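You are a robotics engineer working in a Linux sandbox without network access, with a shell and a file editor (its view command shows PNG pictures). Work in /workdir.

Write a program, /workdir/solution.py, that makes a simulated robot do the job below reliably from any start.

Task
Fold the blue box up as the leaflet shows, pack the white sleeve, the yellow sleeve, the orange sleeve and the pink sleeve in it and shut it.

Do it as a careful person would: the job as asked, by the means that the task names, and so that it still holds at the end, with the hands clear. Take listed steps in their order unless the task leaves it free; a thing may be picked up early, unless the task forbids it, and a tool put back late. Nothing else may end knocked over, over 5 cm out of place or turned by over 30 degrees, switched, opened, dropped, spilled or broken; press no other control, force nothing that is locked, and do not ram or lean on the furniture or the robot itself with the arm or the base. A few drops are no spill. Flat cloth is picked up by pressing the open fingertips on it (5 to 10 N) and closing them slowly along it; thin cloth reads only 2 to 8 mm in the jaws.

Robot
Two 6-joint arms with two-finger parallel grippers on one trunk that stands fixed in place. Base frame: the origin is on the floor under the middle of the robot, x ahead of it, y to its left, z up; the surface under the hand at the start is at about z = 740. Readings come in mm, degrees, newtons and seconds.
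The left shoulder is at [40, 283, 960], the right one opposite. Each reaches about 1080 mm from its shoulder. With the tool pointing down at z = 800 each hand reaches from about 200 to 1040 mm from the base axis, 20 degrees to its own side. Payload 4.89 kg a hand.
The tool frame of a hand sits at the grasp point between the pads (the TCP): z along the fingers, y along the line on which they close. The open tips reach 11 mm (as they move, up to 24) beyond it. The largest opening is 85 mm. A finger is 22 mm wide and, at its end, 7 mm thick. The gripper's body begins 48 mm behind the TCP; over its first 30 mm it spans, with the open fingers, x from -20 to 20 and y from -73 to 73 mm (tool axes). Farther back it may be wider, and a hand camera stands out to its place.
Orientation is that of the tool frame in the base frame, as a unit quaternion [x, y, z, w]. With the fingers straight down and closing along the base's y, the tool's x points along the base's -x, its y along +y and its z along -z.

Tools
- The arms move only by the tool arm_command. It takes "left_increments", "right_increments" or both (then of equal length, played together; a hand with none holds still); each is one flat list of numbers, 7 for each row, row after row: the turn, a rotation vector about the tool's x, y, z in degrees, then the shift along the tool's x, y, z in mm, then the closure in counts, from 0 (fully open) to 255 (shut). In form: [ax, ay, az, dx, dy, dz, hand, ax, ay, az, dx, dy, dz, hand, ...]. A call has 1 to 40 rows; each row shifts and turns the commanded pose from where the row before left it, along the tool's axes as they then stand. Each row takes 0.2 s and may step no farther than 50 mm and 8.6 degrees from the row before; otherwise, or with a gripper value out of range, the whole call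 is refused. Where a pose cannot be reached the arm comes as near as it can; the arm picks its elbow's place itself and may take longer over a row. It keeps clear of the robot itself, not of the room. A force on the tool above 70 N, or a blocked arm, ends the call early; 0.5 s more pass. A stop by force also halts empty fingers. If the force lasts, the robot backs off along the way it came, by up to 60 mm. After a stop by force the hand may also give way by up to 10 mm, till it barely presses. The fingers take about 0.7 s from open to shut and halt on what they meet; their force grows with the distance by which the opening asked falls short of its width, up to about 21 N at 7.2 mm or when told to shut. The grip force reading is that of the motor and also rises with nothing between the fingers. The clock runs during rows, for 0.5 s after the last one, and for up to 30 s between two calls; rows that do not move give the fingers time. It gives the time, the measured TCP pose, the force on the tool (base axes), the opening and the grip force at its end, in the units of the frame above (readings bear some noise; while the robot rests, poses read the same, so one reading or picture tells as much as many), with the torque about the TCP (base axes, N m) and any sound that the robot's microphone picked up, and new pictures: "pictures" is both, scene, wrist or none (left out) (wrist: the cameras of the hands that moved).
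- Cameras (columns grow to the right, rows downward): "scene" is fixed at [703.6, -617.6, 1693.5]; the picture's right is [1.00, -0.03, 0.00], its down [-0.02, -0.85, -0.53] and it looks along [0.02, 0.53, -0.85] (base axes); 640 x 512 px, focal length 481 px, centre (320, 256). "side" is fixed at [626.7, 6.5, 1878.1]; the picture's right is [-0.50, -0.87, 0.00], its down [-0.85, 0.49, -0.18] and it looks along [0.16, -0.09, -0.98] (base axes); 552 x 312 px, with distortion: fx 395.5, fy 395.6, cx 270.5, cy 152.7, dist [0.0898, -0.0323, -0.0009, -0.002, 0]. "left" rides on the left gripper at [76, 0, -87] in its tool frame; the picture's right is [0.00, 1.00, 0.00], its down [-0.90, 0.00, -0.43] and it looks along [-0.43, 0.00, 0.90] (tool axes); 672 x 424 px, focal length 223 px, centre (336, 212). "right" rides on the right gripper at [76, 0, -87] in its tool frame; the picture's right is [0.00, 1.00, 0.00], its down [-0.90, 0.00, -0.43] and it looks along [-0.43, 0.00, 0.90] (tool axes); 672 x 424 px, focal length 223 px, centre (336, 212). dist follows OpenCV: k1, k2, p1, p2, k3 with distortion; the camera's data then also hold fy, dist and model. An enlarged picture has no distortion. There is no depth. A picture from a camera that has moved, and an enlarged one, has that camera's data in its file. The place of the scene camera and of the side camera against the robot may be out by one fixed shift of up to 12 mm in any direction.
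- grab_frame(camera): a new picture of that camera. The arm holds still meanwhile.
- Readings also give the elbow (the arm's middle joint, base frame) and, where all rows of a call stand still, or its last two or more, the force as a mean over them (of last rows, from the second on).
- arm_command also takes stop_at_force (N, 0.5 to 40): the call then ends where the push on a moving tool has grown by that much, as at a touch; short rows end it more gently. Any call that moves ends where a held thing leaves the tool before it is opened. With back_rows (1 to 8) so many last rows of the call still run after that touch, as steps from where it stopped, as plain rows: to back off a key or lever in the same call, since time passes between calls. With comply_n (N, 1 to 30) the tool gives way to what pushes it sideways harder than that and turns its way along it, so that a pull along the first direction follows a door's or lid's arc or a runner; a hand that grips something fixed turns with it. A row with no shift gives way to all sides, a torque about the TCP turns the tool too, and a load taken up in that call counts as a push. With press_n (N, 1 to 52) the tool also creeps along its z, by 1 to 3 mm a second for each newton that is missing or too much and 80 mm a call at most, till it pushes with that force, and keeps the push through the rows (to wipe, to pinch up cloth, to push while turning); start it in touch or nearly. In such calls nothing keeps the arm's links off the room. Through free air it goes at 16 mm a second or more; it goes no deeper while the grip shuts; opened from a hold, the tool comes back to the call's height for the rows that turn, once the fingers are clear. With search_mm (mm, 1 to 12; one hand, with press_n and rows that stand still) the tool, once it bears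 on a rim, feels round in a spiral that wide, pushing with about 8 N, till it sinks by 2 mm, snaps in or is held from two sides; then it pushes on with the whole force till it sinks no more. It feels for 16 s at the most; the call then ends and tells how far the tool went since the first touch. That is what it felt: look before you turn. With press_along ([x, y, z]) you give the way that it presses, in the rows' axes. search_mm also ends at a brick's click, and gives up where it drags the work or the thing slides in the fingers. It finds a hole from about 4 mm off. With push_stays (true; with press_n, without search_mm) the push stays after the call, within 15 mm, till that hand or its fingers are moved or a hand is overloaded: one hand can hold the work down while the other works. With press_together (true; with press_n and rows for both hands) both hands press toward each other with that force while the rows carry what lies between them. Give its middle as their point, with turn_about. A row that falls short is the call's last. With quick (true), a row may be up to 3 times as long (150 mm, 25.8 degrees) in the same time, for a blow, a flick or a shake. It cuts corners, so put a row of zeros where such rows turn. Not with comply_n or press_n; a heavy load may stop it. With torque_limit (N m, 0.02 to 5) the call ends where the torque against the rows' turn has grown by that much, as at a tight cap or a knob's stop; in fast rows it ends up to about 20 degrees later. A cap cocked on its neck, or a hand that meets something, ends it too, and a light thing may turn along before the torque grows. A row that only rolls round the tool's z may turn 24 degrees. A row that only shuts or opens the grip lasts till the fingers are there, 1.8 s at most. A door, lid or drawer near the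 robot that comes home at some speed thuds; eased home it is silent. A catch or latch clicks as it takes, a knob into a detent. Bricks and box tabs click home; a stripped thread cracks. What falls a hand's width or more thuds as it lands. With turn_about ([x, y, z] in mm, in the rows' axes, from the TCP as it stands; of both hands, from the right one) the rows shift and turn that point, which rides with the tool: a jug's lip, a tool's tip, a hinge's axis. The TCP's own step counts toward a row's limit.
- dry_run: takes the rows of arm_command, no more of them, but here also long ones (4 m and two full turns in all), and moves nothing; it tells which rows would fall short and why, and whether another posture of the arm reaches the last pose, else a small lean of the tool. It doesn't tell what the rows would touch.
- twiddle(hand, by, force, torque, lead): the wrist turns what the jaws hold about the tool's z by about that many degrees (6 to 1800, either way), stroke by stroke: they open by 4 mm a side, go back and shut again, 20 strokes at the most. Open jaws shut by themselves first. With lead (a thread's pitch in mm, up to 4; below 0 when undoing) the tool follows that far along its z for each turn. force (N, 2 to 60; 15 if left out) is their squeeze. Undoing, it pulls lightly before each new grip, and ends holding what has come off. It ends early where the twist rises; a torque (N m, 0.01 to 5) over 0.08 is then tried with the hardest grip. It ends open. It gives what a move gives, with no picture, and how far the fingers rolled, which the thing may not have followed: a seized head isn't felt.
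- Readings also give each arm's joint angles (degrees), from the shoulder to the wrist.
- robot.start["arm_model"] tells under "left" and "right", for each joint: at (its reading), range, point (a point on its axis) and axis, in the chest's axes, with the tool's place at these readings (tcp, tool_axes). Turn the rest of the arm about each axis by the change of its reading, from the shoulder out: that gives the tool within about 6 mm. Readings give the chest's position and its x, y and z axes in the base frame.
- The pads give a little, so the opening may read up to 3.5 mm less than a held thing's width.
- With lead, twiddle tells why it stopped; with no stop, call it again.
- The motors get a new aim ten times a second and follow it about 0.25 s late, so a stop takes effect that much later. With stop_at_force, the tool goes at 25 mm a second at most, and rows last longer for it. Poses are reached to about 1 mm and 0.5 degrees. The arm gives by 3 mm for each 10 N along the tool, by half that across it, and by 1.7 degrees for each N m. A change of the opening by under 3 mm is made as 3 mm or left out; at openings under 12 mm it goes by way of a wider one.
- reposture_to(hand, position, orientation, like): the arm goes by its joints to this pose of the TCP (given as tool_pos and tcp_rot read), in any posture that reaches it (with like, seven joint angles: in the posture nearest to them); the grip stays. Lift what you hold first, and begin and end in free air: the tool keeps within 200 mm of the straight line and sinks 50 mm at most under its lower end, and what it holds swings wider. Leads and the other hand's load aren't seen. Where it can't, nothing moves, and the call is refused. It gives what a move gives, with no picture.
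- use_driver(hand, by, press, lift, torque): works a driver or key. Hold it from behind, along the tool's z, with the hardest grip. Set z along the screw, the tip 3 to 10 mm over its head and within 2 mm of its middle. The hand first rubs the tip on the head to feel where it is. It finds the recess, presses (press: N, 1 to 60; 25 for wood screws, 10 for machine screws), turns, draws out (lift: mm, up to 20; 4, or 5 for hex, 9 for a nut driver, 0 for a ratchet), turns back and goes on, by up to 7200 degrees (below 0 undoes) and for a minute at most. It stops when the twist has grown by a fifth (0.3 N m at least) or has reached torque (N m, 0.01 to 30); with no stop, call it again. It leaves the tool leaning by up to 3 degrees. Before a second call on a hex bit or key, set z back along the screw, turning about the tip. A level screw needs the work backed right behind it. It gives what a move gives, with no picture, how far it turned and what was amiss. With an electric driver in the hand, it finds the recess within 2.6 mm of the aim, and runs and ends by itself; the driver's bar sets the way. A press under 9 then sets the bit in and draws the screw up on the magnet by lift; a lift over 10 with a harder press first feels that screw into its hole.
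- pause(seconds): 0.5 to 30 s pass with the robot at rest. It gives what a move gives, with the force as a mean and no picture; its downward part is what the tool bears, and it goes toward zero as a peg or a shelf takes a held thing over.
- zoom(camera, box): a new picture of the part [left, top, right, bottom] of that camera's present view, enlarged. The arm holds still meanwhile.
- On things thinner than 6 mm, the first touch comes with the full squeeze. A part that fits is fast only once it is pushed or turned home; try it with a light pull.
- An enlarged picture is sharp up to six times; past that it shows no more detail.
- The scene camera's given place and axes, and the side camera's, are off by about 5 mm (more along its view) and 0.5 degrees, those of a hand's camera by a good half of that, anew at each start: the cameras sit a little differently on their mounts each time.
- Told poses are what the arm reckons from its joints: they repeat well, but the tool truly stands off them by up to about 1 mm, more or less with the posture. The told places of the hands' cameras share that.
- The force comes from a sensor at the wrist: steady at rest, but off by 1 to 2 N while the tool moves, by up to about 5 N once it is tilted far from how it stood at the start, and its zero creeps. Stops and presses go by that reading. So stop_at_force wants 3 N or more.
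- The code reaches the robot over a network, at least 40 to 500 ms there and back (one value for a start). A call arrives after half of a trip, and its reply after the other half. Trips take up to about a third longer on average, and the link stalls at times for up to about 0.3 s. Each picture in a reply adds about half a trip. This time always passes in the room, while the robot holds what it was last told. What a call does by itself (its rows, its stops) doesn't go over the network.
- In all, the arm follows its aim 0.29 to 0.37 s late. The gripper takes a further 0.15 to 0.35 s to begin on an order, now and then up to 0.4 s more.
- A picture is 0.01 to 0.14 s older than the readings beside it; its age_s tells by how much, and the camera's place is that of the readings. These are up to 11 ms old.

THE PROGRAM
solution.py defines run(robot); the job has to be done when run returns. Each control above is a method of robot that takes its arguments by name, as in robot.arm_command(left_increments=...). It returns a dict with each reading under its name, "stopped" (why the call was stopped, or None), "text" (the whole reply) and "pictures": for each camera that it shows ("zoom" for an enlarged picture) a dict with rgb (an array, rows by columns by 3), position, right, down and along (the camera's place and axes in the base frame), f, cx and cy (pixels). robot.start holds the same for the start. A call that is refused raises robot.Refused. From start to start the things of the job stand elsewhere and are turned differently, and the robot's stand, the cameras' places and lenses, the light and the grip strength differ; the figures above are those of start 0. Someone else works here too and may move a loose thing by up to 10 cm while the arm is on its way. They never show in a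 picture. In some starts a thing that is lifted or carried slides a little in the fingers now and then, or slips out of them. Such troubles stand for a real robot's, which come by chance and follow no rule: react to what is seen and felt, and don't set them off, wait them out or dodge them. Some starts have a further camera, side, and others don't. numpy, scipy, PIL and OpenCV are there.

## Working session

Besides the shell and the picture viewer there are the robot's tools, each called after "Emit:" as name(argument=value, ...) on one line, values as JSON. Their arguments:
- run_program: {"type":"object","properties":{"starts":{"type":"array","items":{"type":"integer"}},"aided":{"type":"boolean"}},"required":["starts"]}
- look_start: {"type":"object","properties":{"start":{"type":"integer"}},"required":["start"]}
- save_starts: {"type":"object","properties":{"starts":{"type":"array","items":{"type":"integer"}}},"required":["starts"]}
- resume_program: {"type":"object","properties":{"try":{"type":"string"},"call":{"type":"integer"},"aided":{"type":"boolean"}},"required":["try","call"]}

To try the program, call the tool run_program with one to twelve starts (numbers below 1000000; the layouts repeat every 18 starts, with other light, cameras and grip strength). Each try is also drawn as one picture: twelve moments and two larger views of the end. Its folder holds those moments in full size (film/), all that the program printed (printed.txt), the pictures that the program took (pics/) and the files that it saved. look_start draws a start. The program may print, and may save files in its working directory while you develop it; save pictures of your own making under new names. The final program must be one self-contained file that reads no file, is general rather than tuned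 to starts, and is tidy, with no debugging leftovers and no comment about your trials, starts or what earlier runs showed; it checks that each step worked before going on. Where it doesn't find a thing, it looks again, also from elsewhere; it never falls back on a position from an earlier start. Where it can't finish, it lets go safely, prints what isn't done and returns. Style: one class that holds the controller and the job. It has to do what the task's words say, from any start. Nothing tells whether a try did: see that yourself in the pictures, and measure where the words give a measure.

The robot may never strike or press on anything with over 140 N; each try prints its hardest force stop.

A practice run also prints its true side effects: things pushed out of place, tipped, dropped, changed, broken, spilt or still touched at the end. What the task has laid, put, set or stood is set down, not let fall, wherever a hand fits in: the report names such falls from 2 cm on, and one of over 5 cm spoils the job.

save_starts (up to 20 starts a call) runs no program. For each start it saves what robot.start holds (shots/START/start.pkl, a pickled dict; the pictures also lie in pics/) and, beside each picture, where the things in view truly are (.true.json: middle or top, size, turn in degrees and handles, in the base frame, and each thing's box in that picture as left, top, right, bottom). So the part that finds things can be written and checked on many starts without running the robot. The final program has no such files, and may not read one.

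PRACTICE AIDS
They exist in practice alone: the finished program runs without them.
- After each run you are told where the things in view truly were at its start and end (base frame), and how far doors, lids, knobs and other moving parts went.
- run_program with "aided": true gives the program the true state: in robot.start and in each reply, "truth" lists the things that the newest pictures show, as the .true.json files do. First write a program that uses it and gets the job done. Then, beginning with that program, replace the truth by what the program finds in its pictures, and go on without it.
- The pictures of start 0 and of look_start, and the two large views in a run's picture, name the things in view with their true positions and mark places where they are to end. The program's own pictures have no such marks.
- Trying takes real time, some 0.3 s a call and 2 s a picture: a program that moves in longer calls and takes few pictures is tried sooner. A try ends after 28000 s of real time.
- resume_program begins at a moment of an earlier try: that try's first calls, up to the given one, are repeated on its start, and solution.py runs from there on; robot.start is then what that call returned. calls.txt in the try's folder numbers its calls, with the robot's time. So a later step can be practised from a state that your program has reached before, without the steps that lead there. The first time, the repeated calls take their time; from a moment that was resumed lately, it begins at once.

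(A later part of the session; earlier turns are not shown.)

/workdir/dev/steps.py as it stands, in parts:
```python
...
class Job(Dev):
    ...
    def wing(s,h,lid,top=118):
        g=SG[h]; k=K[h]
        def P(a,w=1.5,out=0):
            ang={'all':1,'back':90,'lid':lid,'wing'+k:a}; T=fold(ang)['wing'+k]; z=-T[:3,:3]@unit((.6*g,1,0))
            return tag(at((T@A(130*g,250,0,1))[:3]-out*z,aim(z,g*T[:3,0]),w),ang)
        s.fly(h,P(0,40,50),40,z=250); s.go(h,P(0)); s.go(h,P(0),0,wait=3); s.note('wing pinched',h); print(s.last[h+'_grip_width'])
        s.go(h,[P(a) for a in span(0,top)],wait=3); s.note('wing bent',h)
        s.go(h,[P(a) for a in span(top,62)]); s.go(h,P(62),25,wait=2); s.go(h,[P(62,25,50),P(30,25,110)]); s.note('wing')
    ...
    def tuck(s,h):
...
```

```bash
cd /workdir
cp dev/steps.py dev/steps_ok034.py
python3 - <<'E'
import pickle,json,numpy as np,cv2
from PIL import Image
W=Image.new('RGB',(336*6,212*6))
for n in range(18):
    st=pickle.load(open(f'shots/{n}/start.pkl','rb')); T={}
    for c in st['pictures']:
        for t in json.load(open(f'shots/{n}/pics/000_{c}.true.json'))['things']: T[t['name']]=t
    print(n,[int(x) for x in T['blue box']['centre']],int(T['blue box']['yaw']),[(int(T[k+' sleeve']['centre'][0]),int(T[k+' sleeve']['centre'][1]),int(T[k+' sleeve']['yaw'])) for k in('white','yellow','orange','pink')],[int(x) for h in('left','right') for x in st[h+'_tool_pos']],round(st['pictures']['left']['f']),round(st['pictures']['right']['f']))
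    for j,c in enumerate(('left','right')):
        W.paste(Image.fromarray(st['pictures'][c]['rgb']).resize((336,212)),((n%3*2+j)*336,n//3*212))
W.save('dev/v.png'); print({k:v for k,v in st['pictures']['left'].items() if k!='rgb'})
E
```

```text
0 [735, -145, 741] -31 [(829, 371, -168), (728, 273, 167), (809, -376, 7), (671, -410, 61)] [564, 211, 1042, 525, -337, 972] 223 223
1 [683, -57, 741] -64 [(658, 250, -9), (753, 438, 105), (713, -406, 3), (686, -511, 46)] [537, 160, 1040, 654, -348, 1009] 223 223
2 [623, 31, 741] -74 [(796, 416, -29), (652, 505, -111), (562, -362, 134), (769, -318, 135)] [620, 259, 1070, 577, -204, 1055] 223 223
3 [682, -28, 741] -140 [(601, 242, 55), (661, 439, 72), (590, -322, -10), (627, -528, -110)] [629, 173, 1073, 592, -308, 984] 223 223
4 [666, -45, 741] -60 [(790, 300, -41), (686, 462, -94), (564, -333, -139), (725, -433, -94)] [713, 314, 992, 550, -287, 978] 223 223
5 [604, 97, 741] -142 [(547, 415, -153), (657, 568, 117), (558, -235, -13), (578, -366, 175)] [593, 439, 1065, 553, -90, 1028] 223 223
6 [715, 67, 741] -126 [(620, 363, -121), (776, 430, 32), (783, -313, 108), (647, -430, -101)] [652, 290, 985, 511, -228, 1014] 223 223
7 [707, 81, 741] -103 [(626, 460, 96), (771, 541, -110), (690, -264, 149), (633, -399, -166)] [510, 231, 1010, 532, -174, 1022] 223 223
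8 [671, 0, 741] -87 [(679, 360, -13), (693, 509, 131), (642, -288, -95), (668, -463, 145)] [538, 304, 1018, 647, -240, 976] 223 223
9 [679, 78, 741] -73 [(864, 447, -123), (688, 434, -12), (734, -260, -132), (576, -350, -8)] [527, 352, 1079, 544, -135, 1044] 223 223
10 [656, -57, 741] -142 [(620, 231, 56), (562, 367, 153), (525, -336, -60), (640, -444, 178)] [670, 149, 1003, 566, -339, 984] 223 223
11 [599, -117, 741] -67 [(745, 211, -31), (546, 318, 101), (839, -427, 90), (620, -539, 35)] [658, 173, 972, 527, -316, 1043] 223 223
12 [593, -77, 741] -94 [(578, 262, 146), (616, 400, 50), (591, -369, -10), (614, -510, 166)] [591, 148, 1018, 549, -307, 987] 223 223
13 [654, -51, 741] -90 [(690, 271, -16), (832, 389, -39), (627, -344, -8), (670, -542, -53)] [618, 250, 1060, 537, -273, 1003] 223 223
14 [587, -99, 741] -63 [(670, 238, 2), (552, 376, -15), (554, -431, -6), (580, -545, -14)] [631, 166, 974, 641, -444, 1046] 223 223
15 [678, -62, 741] -61 [(703, 259, -179), (643, 444, -112), (738, -374, 13), (741, -545, 171)] [541, 144, 1062, 630, -321, 1010] 223 223
16 [597, 43, 741] -62 [(510, 377, 119), (789, 350, -161), (771, -259, 179), (621, -373, -124)] [620, 251, 1078, 584, -175, 1077] 223 223
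17 [698, -57, 741] -80 [(622, 271, 19), (764, 364, 99), (682, -330, 178), (665, -453, 40)] [673, 284, 1043, 594, -331, 1038] 223 223
{'position': array([ 596.7,  285.2, 1129.6]), 'right': array([ 4.e-04,  1.e+00, -9.e-04]), 'down': array([ 0.9032, -0.    ,  0.4294]), 'along': array([ 0.4294, -0.001 , -0.9032]), 'f': 223.0, 'cx': 336.0, 'cy': 212.0, 'age_s': 0.054}
```

View /workdir/dev/v.png

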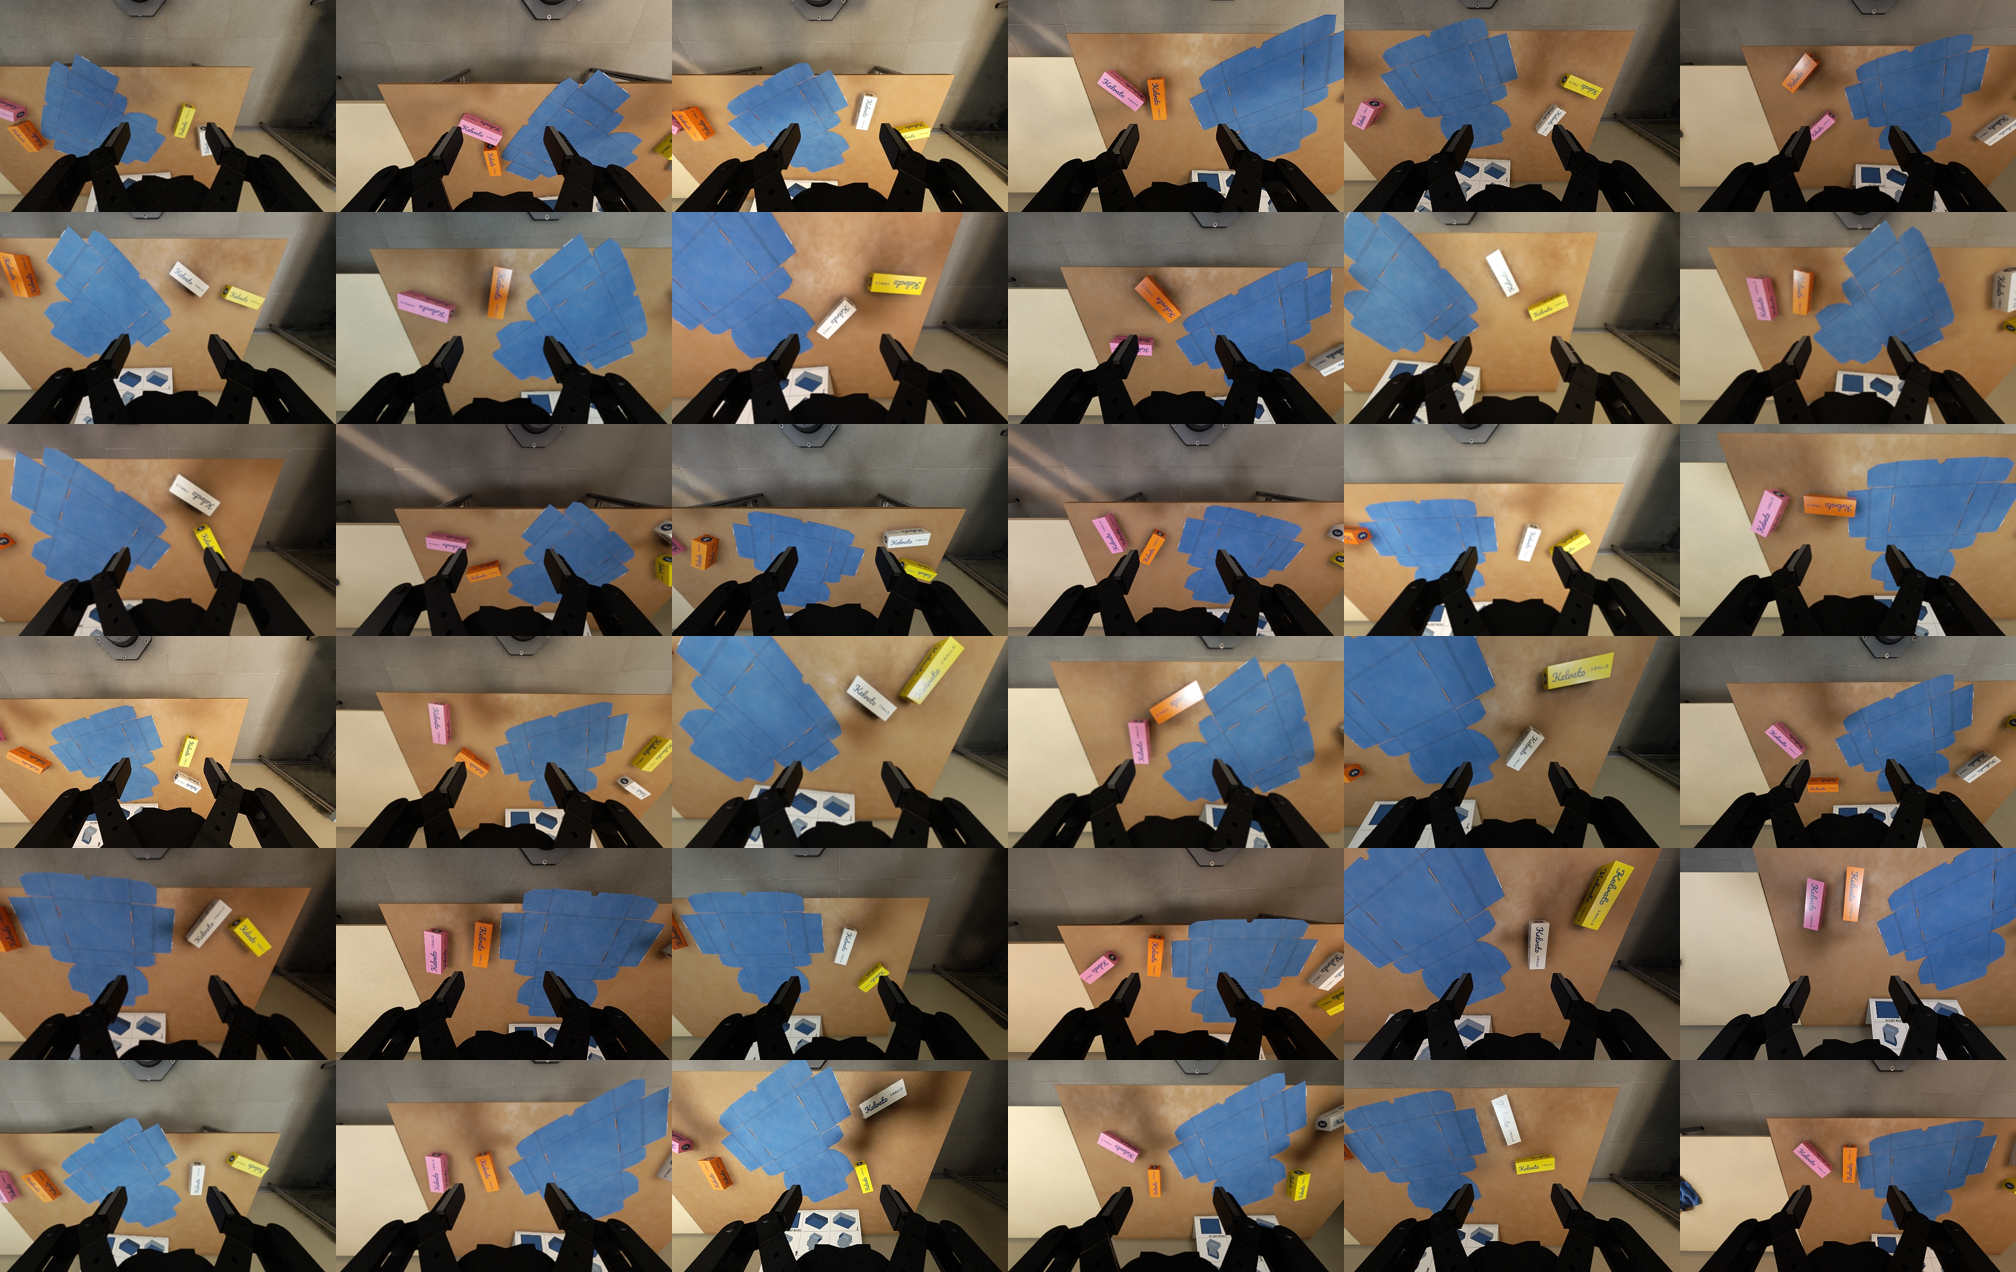

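```bash
cd /workdir && cat > dev/col.py <<'E'
import pickle,json,numpy as np,cv2
import matplotlib
E
python3 - <<'E'
import pickle,json,numpy as np,cv2
im=np.full((800,1600,3),30,np.uint8); col={'white':(255,255,255),'yellow':(0,255,255),'orange':(0,128,255),'pink':(255,100,255),'table':(60,120,160),'blue':(255,120,40),'floor':(120,120,120)}
for n in range(18):
    st=pickle.load(open(f'shots/{n}/start.pkl','rb'))
    for c in('left','right'):
        p=st['pictures'][c]; T={t['name']:t for t in json.load(open(f'shots/{n}/pics/000_{c}.true.json'))['things']}
        L=np.log(cv2.GaussianBlur(p['rgb'].astype(np.float32),(0,0),.8)+6); C=np.dstack([L[...,0]-L[...,1],L[...,2]-L[...,1]])
        def pr(X):
            d=X-p['position']; return np.c_[d@p['right'],d@p['down']]/(d@p['along'])[:,None]*p['f']+[p['cx'],p['cy']]
        def samp(X):
            q=np.round(pr(X)).astype(int); q=q[(q[:,0]>=0)&(q[:,0]<672)&(q[:,1]>=0)&(q[:,1]<424)]; q=q[p['rgb'][q[:,1],q[:,0]].max(1)>50]; return C[q[:,1],q[:,0]]
        rng=np.random.default_rng(0)
        tb=samp(np.c_[rng.uniform(540,900,3000),rng.uniform(-480,480,3000),np.full(3000,740)]); tb=tb[(tb[:,0]>.1)&(tb[:,1]<-.2)]; m=np.median(tb,0)
        S={'table':tb[:60],'floor':samp(np.c_[rng.uniform(380,420,30),rng.uniform(-400,400,30),np.full(30,740)])}
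        for k,t in T.items():
            if 'sleeve' in k or k=='blue box':
                a=np.radians(t['yaw']); u=rng.uniform(-.42,.42,(30,2))*t['size'][:2]; S[k.split()[0]]=samp(np.c_[u@np.array([[np.cos(a),np.sin(a)],[-np.sin(a),np.cos(a)]])+t['centre'][:2],np.full(30,t['foot_top_z'][1])])
        for k,v in S.items():
            for x in v:
                cv2.circle(im,(int(400+x[0]*300),int(250-x[1]*200)),1,col[k],-1); y=x-m; cv2.circle(im,(int(1280+y[0]*300),int(330-y[1]*200)),1,col[k],-1)
for x0,y0 in((400,250),(1280,330)):
    for t in np.arange(-1,1.1,.5): cv2.line(im,(int(x0+t*300),0),(int(x0+t*300),800),(70,70,70) if t else (0,200,0)); 
    for t in np.arange(-2,1.6,.5): cv2.line(im,(x0-390,int(y0-t*200)),(x0+300,int(y0-t*200)),(70,70,70) if t else (0,200,0))
cv2.imwrite('dev/v.png',cv2.resize(im,(1200,600),interpolation=cv2.INTER_AREA))
E
```

```text
(no output)
```

View /workdir/dev/v.png

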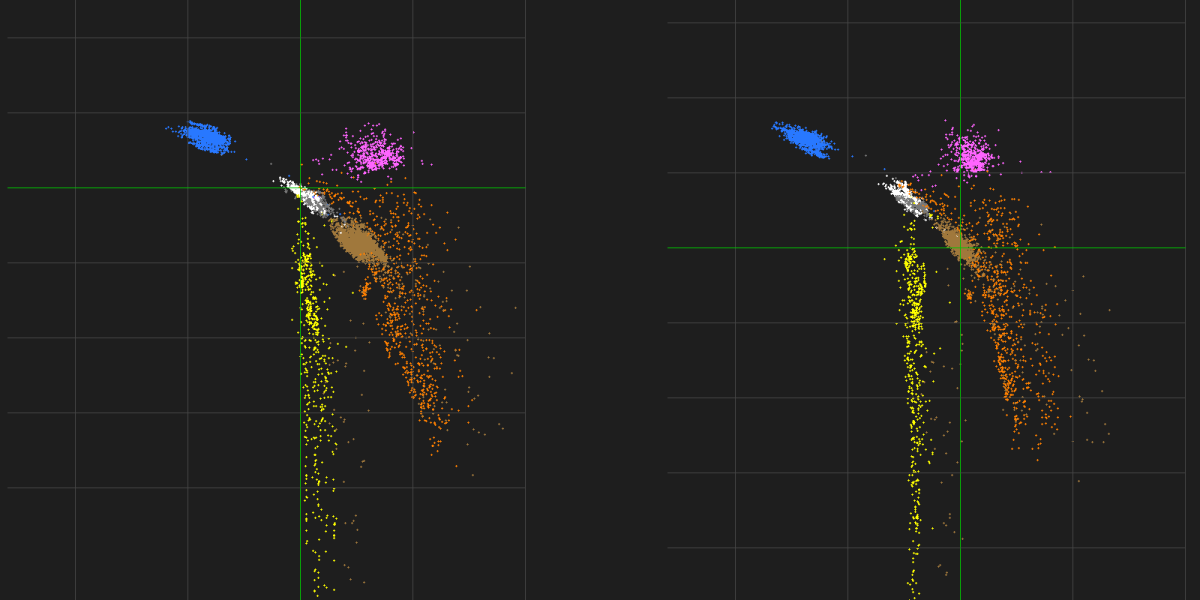

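```bash
cd /workdir && wc -l dev/*.py && cat dev/lib.py
```

```text
   68 dev/clear.py
    2 dev/col.py
   26 dev/e1.py
   24 dev/e2.py
   24 dev/e3.py
   23 dev/e4.py
   31 dev/e5.py
   20 dev/edge.py
    6 dev/film.py
   25 dev/geo.py
   11 dev/k1.py
   32 dev/kin.py
   31 dev/leaf.py
  125 dev/lib.py
   47 dev/mock.py
  198 dev/steps.py
  198 dev/steps_ok034.py
   22 dev/topview.py
    7 dev/x.py
  920 total
import numpy as np, json, pickle, re
from scipy.spatial.transform import Rotation as Rot
np.set_printoptions(precision=1,suppress=True,linewidth=200)
A=lambda *a: np.array(a[0] if len(a)==1 else a,float)
def unit(v): v=A(v); return v/np.linalg.norm(v)
def frame(R,p):
    T=np.eye(4); T[:3,:3]=R; T[:3,3]=p; return T
def rot(axis,deg): return Rot.from_rotvec(unit(axis)*np.radians(deg)).as_matrix()
def aim(z,x):
    z=unit(z); x=A(x); x=unit(x-z*(x@z)); return np.column_stack([x,np.cross(z,x),z])
def reach(w): return np.sqrt(57.5**2-(w/2-5.7)**2)-33
def counts(w): return float(np.clip(round((85.2-w)/85.2*255),0,255))
def tip(p,z=(0,0,-1),x=(-1,0,0),w=0,off=(0,0)):
    R=aim(z,x); return frame(R,A(p)-R@A(off[0],off[1],reach(w)))
UP=A(0,0,1)
PANELS={'front':('base',(0,-78.3),(0,-1)),'back':('base',(0,78.3),(0,1)),'lid':('back',(0,140.5),(0,1)),'flap':('lid',(0,294.9),(0,1))}
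SHORT={'front wall':'front','back wall':'back','lid':'lid','tuck flap':'flap'}
PIV={'front':(0,-78.3),'back':(0,78.3),'outerL':(-113.2,0),'outerR':(113.2,0)}
for k,g,n in(('L',-1,'left'),('R',1,'right')):
    PANELS.update({'fear'+k:('front',(111*g,-110),(g,0)),'bear'+k:('back',(111*g,110),(g,0)),'outer'+k:('base',(113.2*g,0),(g,0)),'top'+k:('outer'+k,(175.2*g,0),(g,0)),'inner'+k:('top'+k,(180.1*g,0),(g,0)),'wing'+k:('lid',(105*g,217),(g,0))})
    SHORT.update({n+' front ear':'fear'+k,n+' back ear':'bear'+k,n+' outer wall':'outer'+k,n+' wall top':'top'+k,n+' inner wall':'inner'+k,n+' lid wing':'wing'+k})
def fold(ang):
    F={'base':frame(np.eye(3),(0,0,.75))}
    for n,(par,h,e) in PANELS.items():
        R=rot(np.cross(A(*e,0),UP),ang.get(n,0)); h=A(*h,0); F[n]=F[par]@frame(R,h-R@h)
    return F
def poke(panel,spot,ang,R,depth=0,gap=0,side=-1):
    T=fold(ang)[panel]; p=T[:3,:3]@A(*spot,0)+T[:3,3]; n=side*T[:3,2]; b=-R[:,2]
    if depth:
        g=b-n*max(0,b@n); p=p-depth*unit(g)
    p=p+n*(.75+gap+11*abs(R[:,0]@n)+7*abs(R[:,1]@n))
    return frame(R,p+b*reach(0))
class Dev:
    def __init__(s,robot):
        s.r=robot; s.n=0; s.carry=False; s.ang={}; s.grip={}; s.cmd={}; s.truth={}; s.take(robot.start)
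        for h in('left','right'):
            s.cmd[h]=s.pose[h].copy(); w=s.last[h+'_grip_width']; s.grip[h]=0. if w>84 else (255. if w<3 else counts(w))
        s.B=np.eye(4); s.log={}
        import glob
        for f in sorted(glob.glob('/workdir/runs/*/state.pkl')):
            x=pickle.load(open(f,'rb')).get(s.key())
            if x and s.last['time_s']>0: s.cmd,s.grip,s.B,s.ang=x; print('state from',f)
        m=robot.start.get('arm_model') or pickle.load(open('/workdir/shots/12/start.pkl','rb'))['arm_model']
        s.arm={h:Arm(m[h],A(0,0,960)) for h in m}
    def key(s): return (s.last['time_s'],*np.round(s.last['left_tool_pos']),*np.round(s.last['right_tool_pos']))
    def keep(s):
        import copy
        s.log[s.key()]=copy.deepcopy((s.cmd,s.grip,s.B,s.ang))
        if type(s.r).__name__!='Mock': pickle.dump(s.log,open('state.pkl','wb'))
    def take(s,r):
        s.last=r; s.pose={h:frame(Rot.from_quat(r[h+'_tcp_rot']).as_matrix(),r[h+'_tool_pos']) for h in('left','right')}
        if r.get('truth'): s.truth={t['name']:t for t in r['truth']}
        for l in r['text'].split('\n'):
            if not re.match(r'(left_|right_|chest|time_s|(left|right) joints allow|stopped in row \d+ .* as much as was asked)',l): print('   !',r['time_s'],l[:300])
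        return r
    def gap(s,tag=''):
        c=[s.arm[h].capsules(A(s.last[h+'_joint angles'])[[0,1,3,4,5,6]],s.last[h+'_grip_width']) for h in('left','right')]
        print(tag,'gap',gap(*c),'off',[round(float(np.linalg.norm(s.pose[h][:3,3]-s.cmd[h][:3,3])),1) for h in s.cmd])
    def box(s):
        b=s.truth['blue box']; X=[(0,0)]; Y=[b['centre'][:2]]
        for n,t in s.truth.items():
            if 'now' in t: s.ang[SHORT[n[9:]]]=t['now']
        F=fold(s.ang)
        for n,t in s.truth.items():
            if 'now' in t and SHORT[n[9:]] in PIV:
                k=SHORT[n[9:]]; X.append(PIV[k]); Y.append(t['pivot'][:2])
        X=A(X); Y=A(Y); a=np.radians(b['yaw'])
        if len(X)>2:
            x=X-X.mean(0); y=Y-Y.mean(0); a2=np.arctan2((x[:,0]*y[:,1]-x[:,1]*y[:,0]).sum(),(x*y).sum())
            a+=np.clip((a2-a+np.pi)%(2*np.pi)-np.pi,-.0087,.0087)
        R=rot((0,0,1),np.degrees(a)); s.B=frame(R,[*(Y-X@R[:2,:2].T).mean(0),740]); return s.B
    def angles(s,tag=''):
        b=s.truth.get('blue box',{})
        print(tag,'|',b.get('centre'),b.get('yaw'),b.get('tilt'),' '.join(f'{SHORT[n[9:]]}={t["now"]:.0f}' for n,t in sorted(s.truth.items()) if 'now' in t and (abs(t['now'])>1 or 'outer' in n)),'| t',s.last['time_s'],'n',s.n)
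    def look(s,tag='',cam='side'):
        r=s.r.grab_frame(camera=cam); s.n+=1
        if r.get('truth'): s.truth={t['name']:t for t in r['truth']}
        s.angles(tag)
    def say(s,tag,hands=('left','right')):
        Bi=np.linalg.inv(s.B); r=s.last
        print(tag,'t',r['time_s'],*[f"{h[0]} tip {(Bi@s.pose[h]@A(0,0,reach(r[h+'_grip_width']),1))[:3]} F {Bi[:3,:3]@r[h+'_contact_force']} w {r[h+'_grip_width']}" for h in hands],r['stopped'] or '')
    def move(s,left=None,right=None,step=30,turn=7,gl=None,gr=None,wait=0,**kw):
        P={h:(list(p) if isinstance(p,list) else [p]) for h,p in(('left',left),('right',right)) if p is not None}
        G={}
        for h,g in(('left',gl),('right',gr)):
            if isinstance(g,list): G[h]=g
            elif g is not None:
                s.grip[h]=float(g); P.setdefault(h,[s.cmd[h]])
        n=max(map(len,P.values())); rows={h:[] for h in P}; cur={h:s.cmd[h] for h in P}; grips={h:[] for h in P}
        for i in range(n):
            tg={h:P[h][min(i,len(P[h])-1)] for h in P}
            rv={h:Rot.from_matrix(cur[h][:3,:3].T@tg[h][:3,:3]).as_rotvec() for h in P}
            k=int(max(1,*[np.ceil(max(np.linalg.norm(tg[h][:3,3]-cur[h][:3,3])/step,np.degrees(np.linalg.norm(rv[h]))/turn)-1e-6) for h in P]))
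            for h in P:
                if h in G: s.grip[h]=float(G[h][min(i,len(G[h])-1)])
                for j in range(1,k+1):
                    rows[h].append(frame(cur[h][:3,:3]@Rot.from_rotvec(rv[h]*j/k).as_matrix(),cur[h][:3,3]+(tg[h][:3,3]-cur[h][:3,3])*j/k)); grips[h].append(s.grip[h])
            cur=tg
        for h in P: rows[h]+=[rows[h][-1]]*wait; grips[h]+=[grips[h][-1]]*wait
        N=len(rows[h])
        for a in range(0,N,40):
            args={}
            for h in P:
                L=[]; c=s.cmd[h]
                for T,g in zip(rows[h][a:a+40],grips[h][a:a+40]):
                    D=np.linalg.inv(c)@T; c=T
                    L+=[*np.degrees(Rot.from_matrix(D[:3,:3]).as_rotvec()),*D[:3,3],g]
                args[h+'_increments']=[float(v) for v in L]; s.cmd[h]=c
            k2=dict(kw)
            if a+40<N: k2.pop('pictures',None)
            r=s.take(s.r.arm_command(**args,**k2)); s.n+=1
            if r['stopped'] or 'press_n' in kw or 'out of reach' in r['text']:
                for h in P: s.cmd[h]=s.pose[h].copy()
            s.keep()
            if r['stopped'] and 'left the tool' in r['stopped'] and not s.carry:
                i=a+int(re.search(r'row (\d+)',r['text']).group(1))-1
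                return s.move(**{h:rows[h][i:] for h in P},**{'g'+h[0]:grips[h][i:] for h in P},step=step+.01,turn=turn+.01,**kw)
            if r['stopped']:
                if 'passed its limit' in r['stopped']: raise RuntimeError('force stop')
                break
        return r
    def t(s,*a,**k): return s.B@tip(*a,**k)
    def shift(s,h,d):
        T=s.cmd[h].copy(); T[:3,3]+=s.B[:3,:3]@A(d); return T
def tag(T,ang): return T
```

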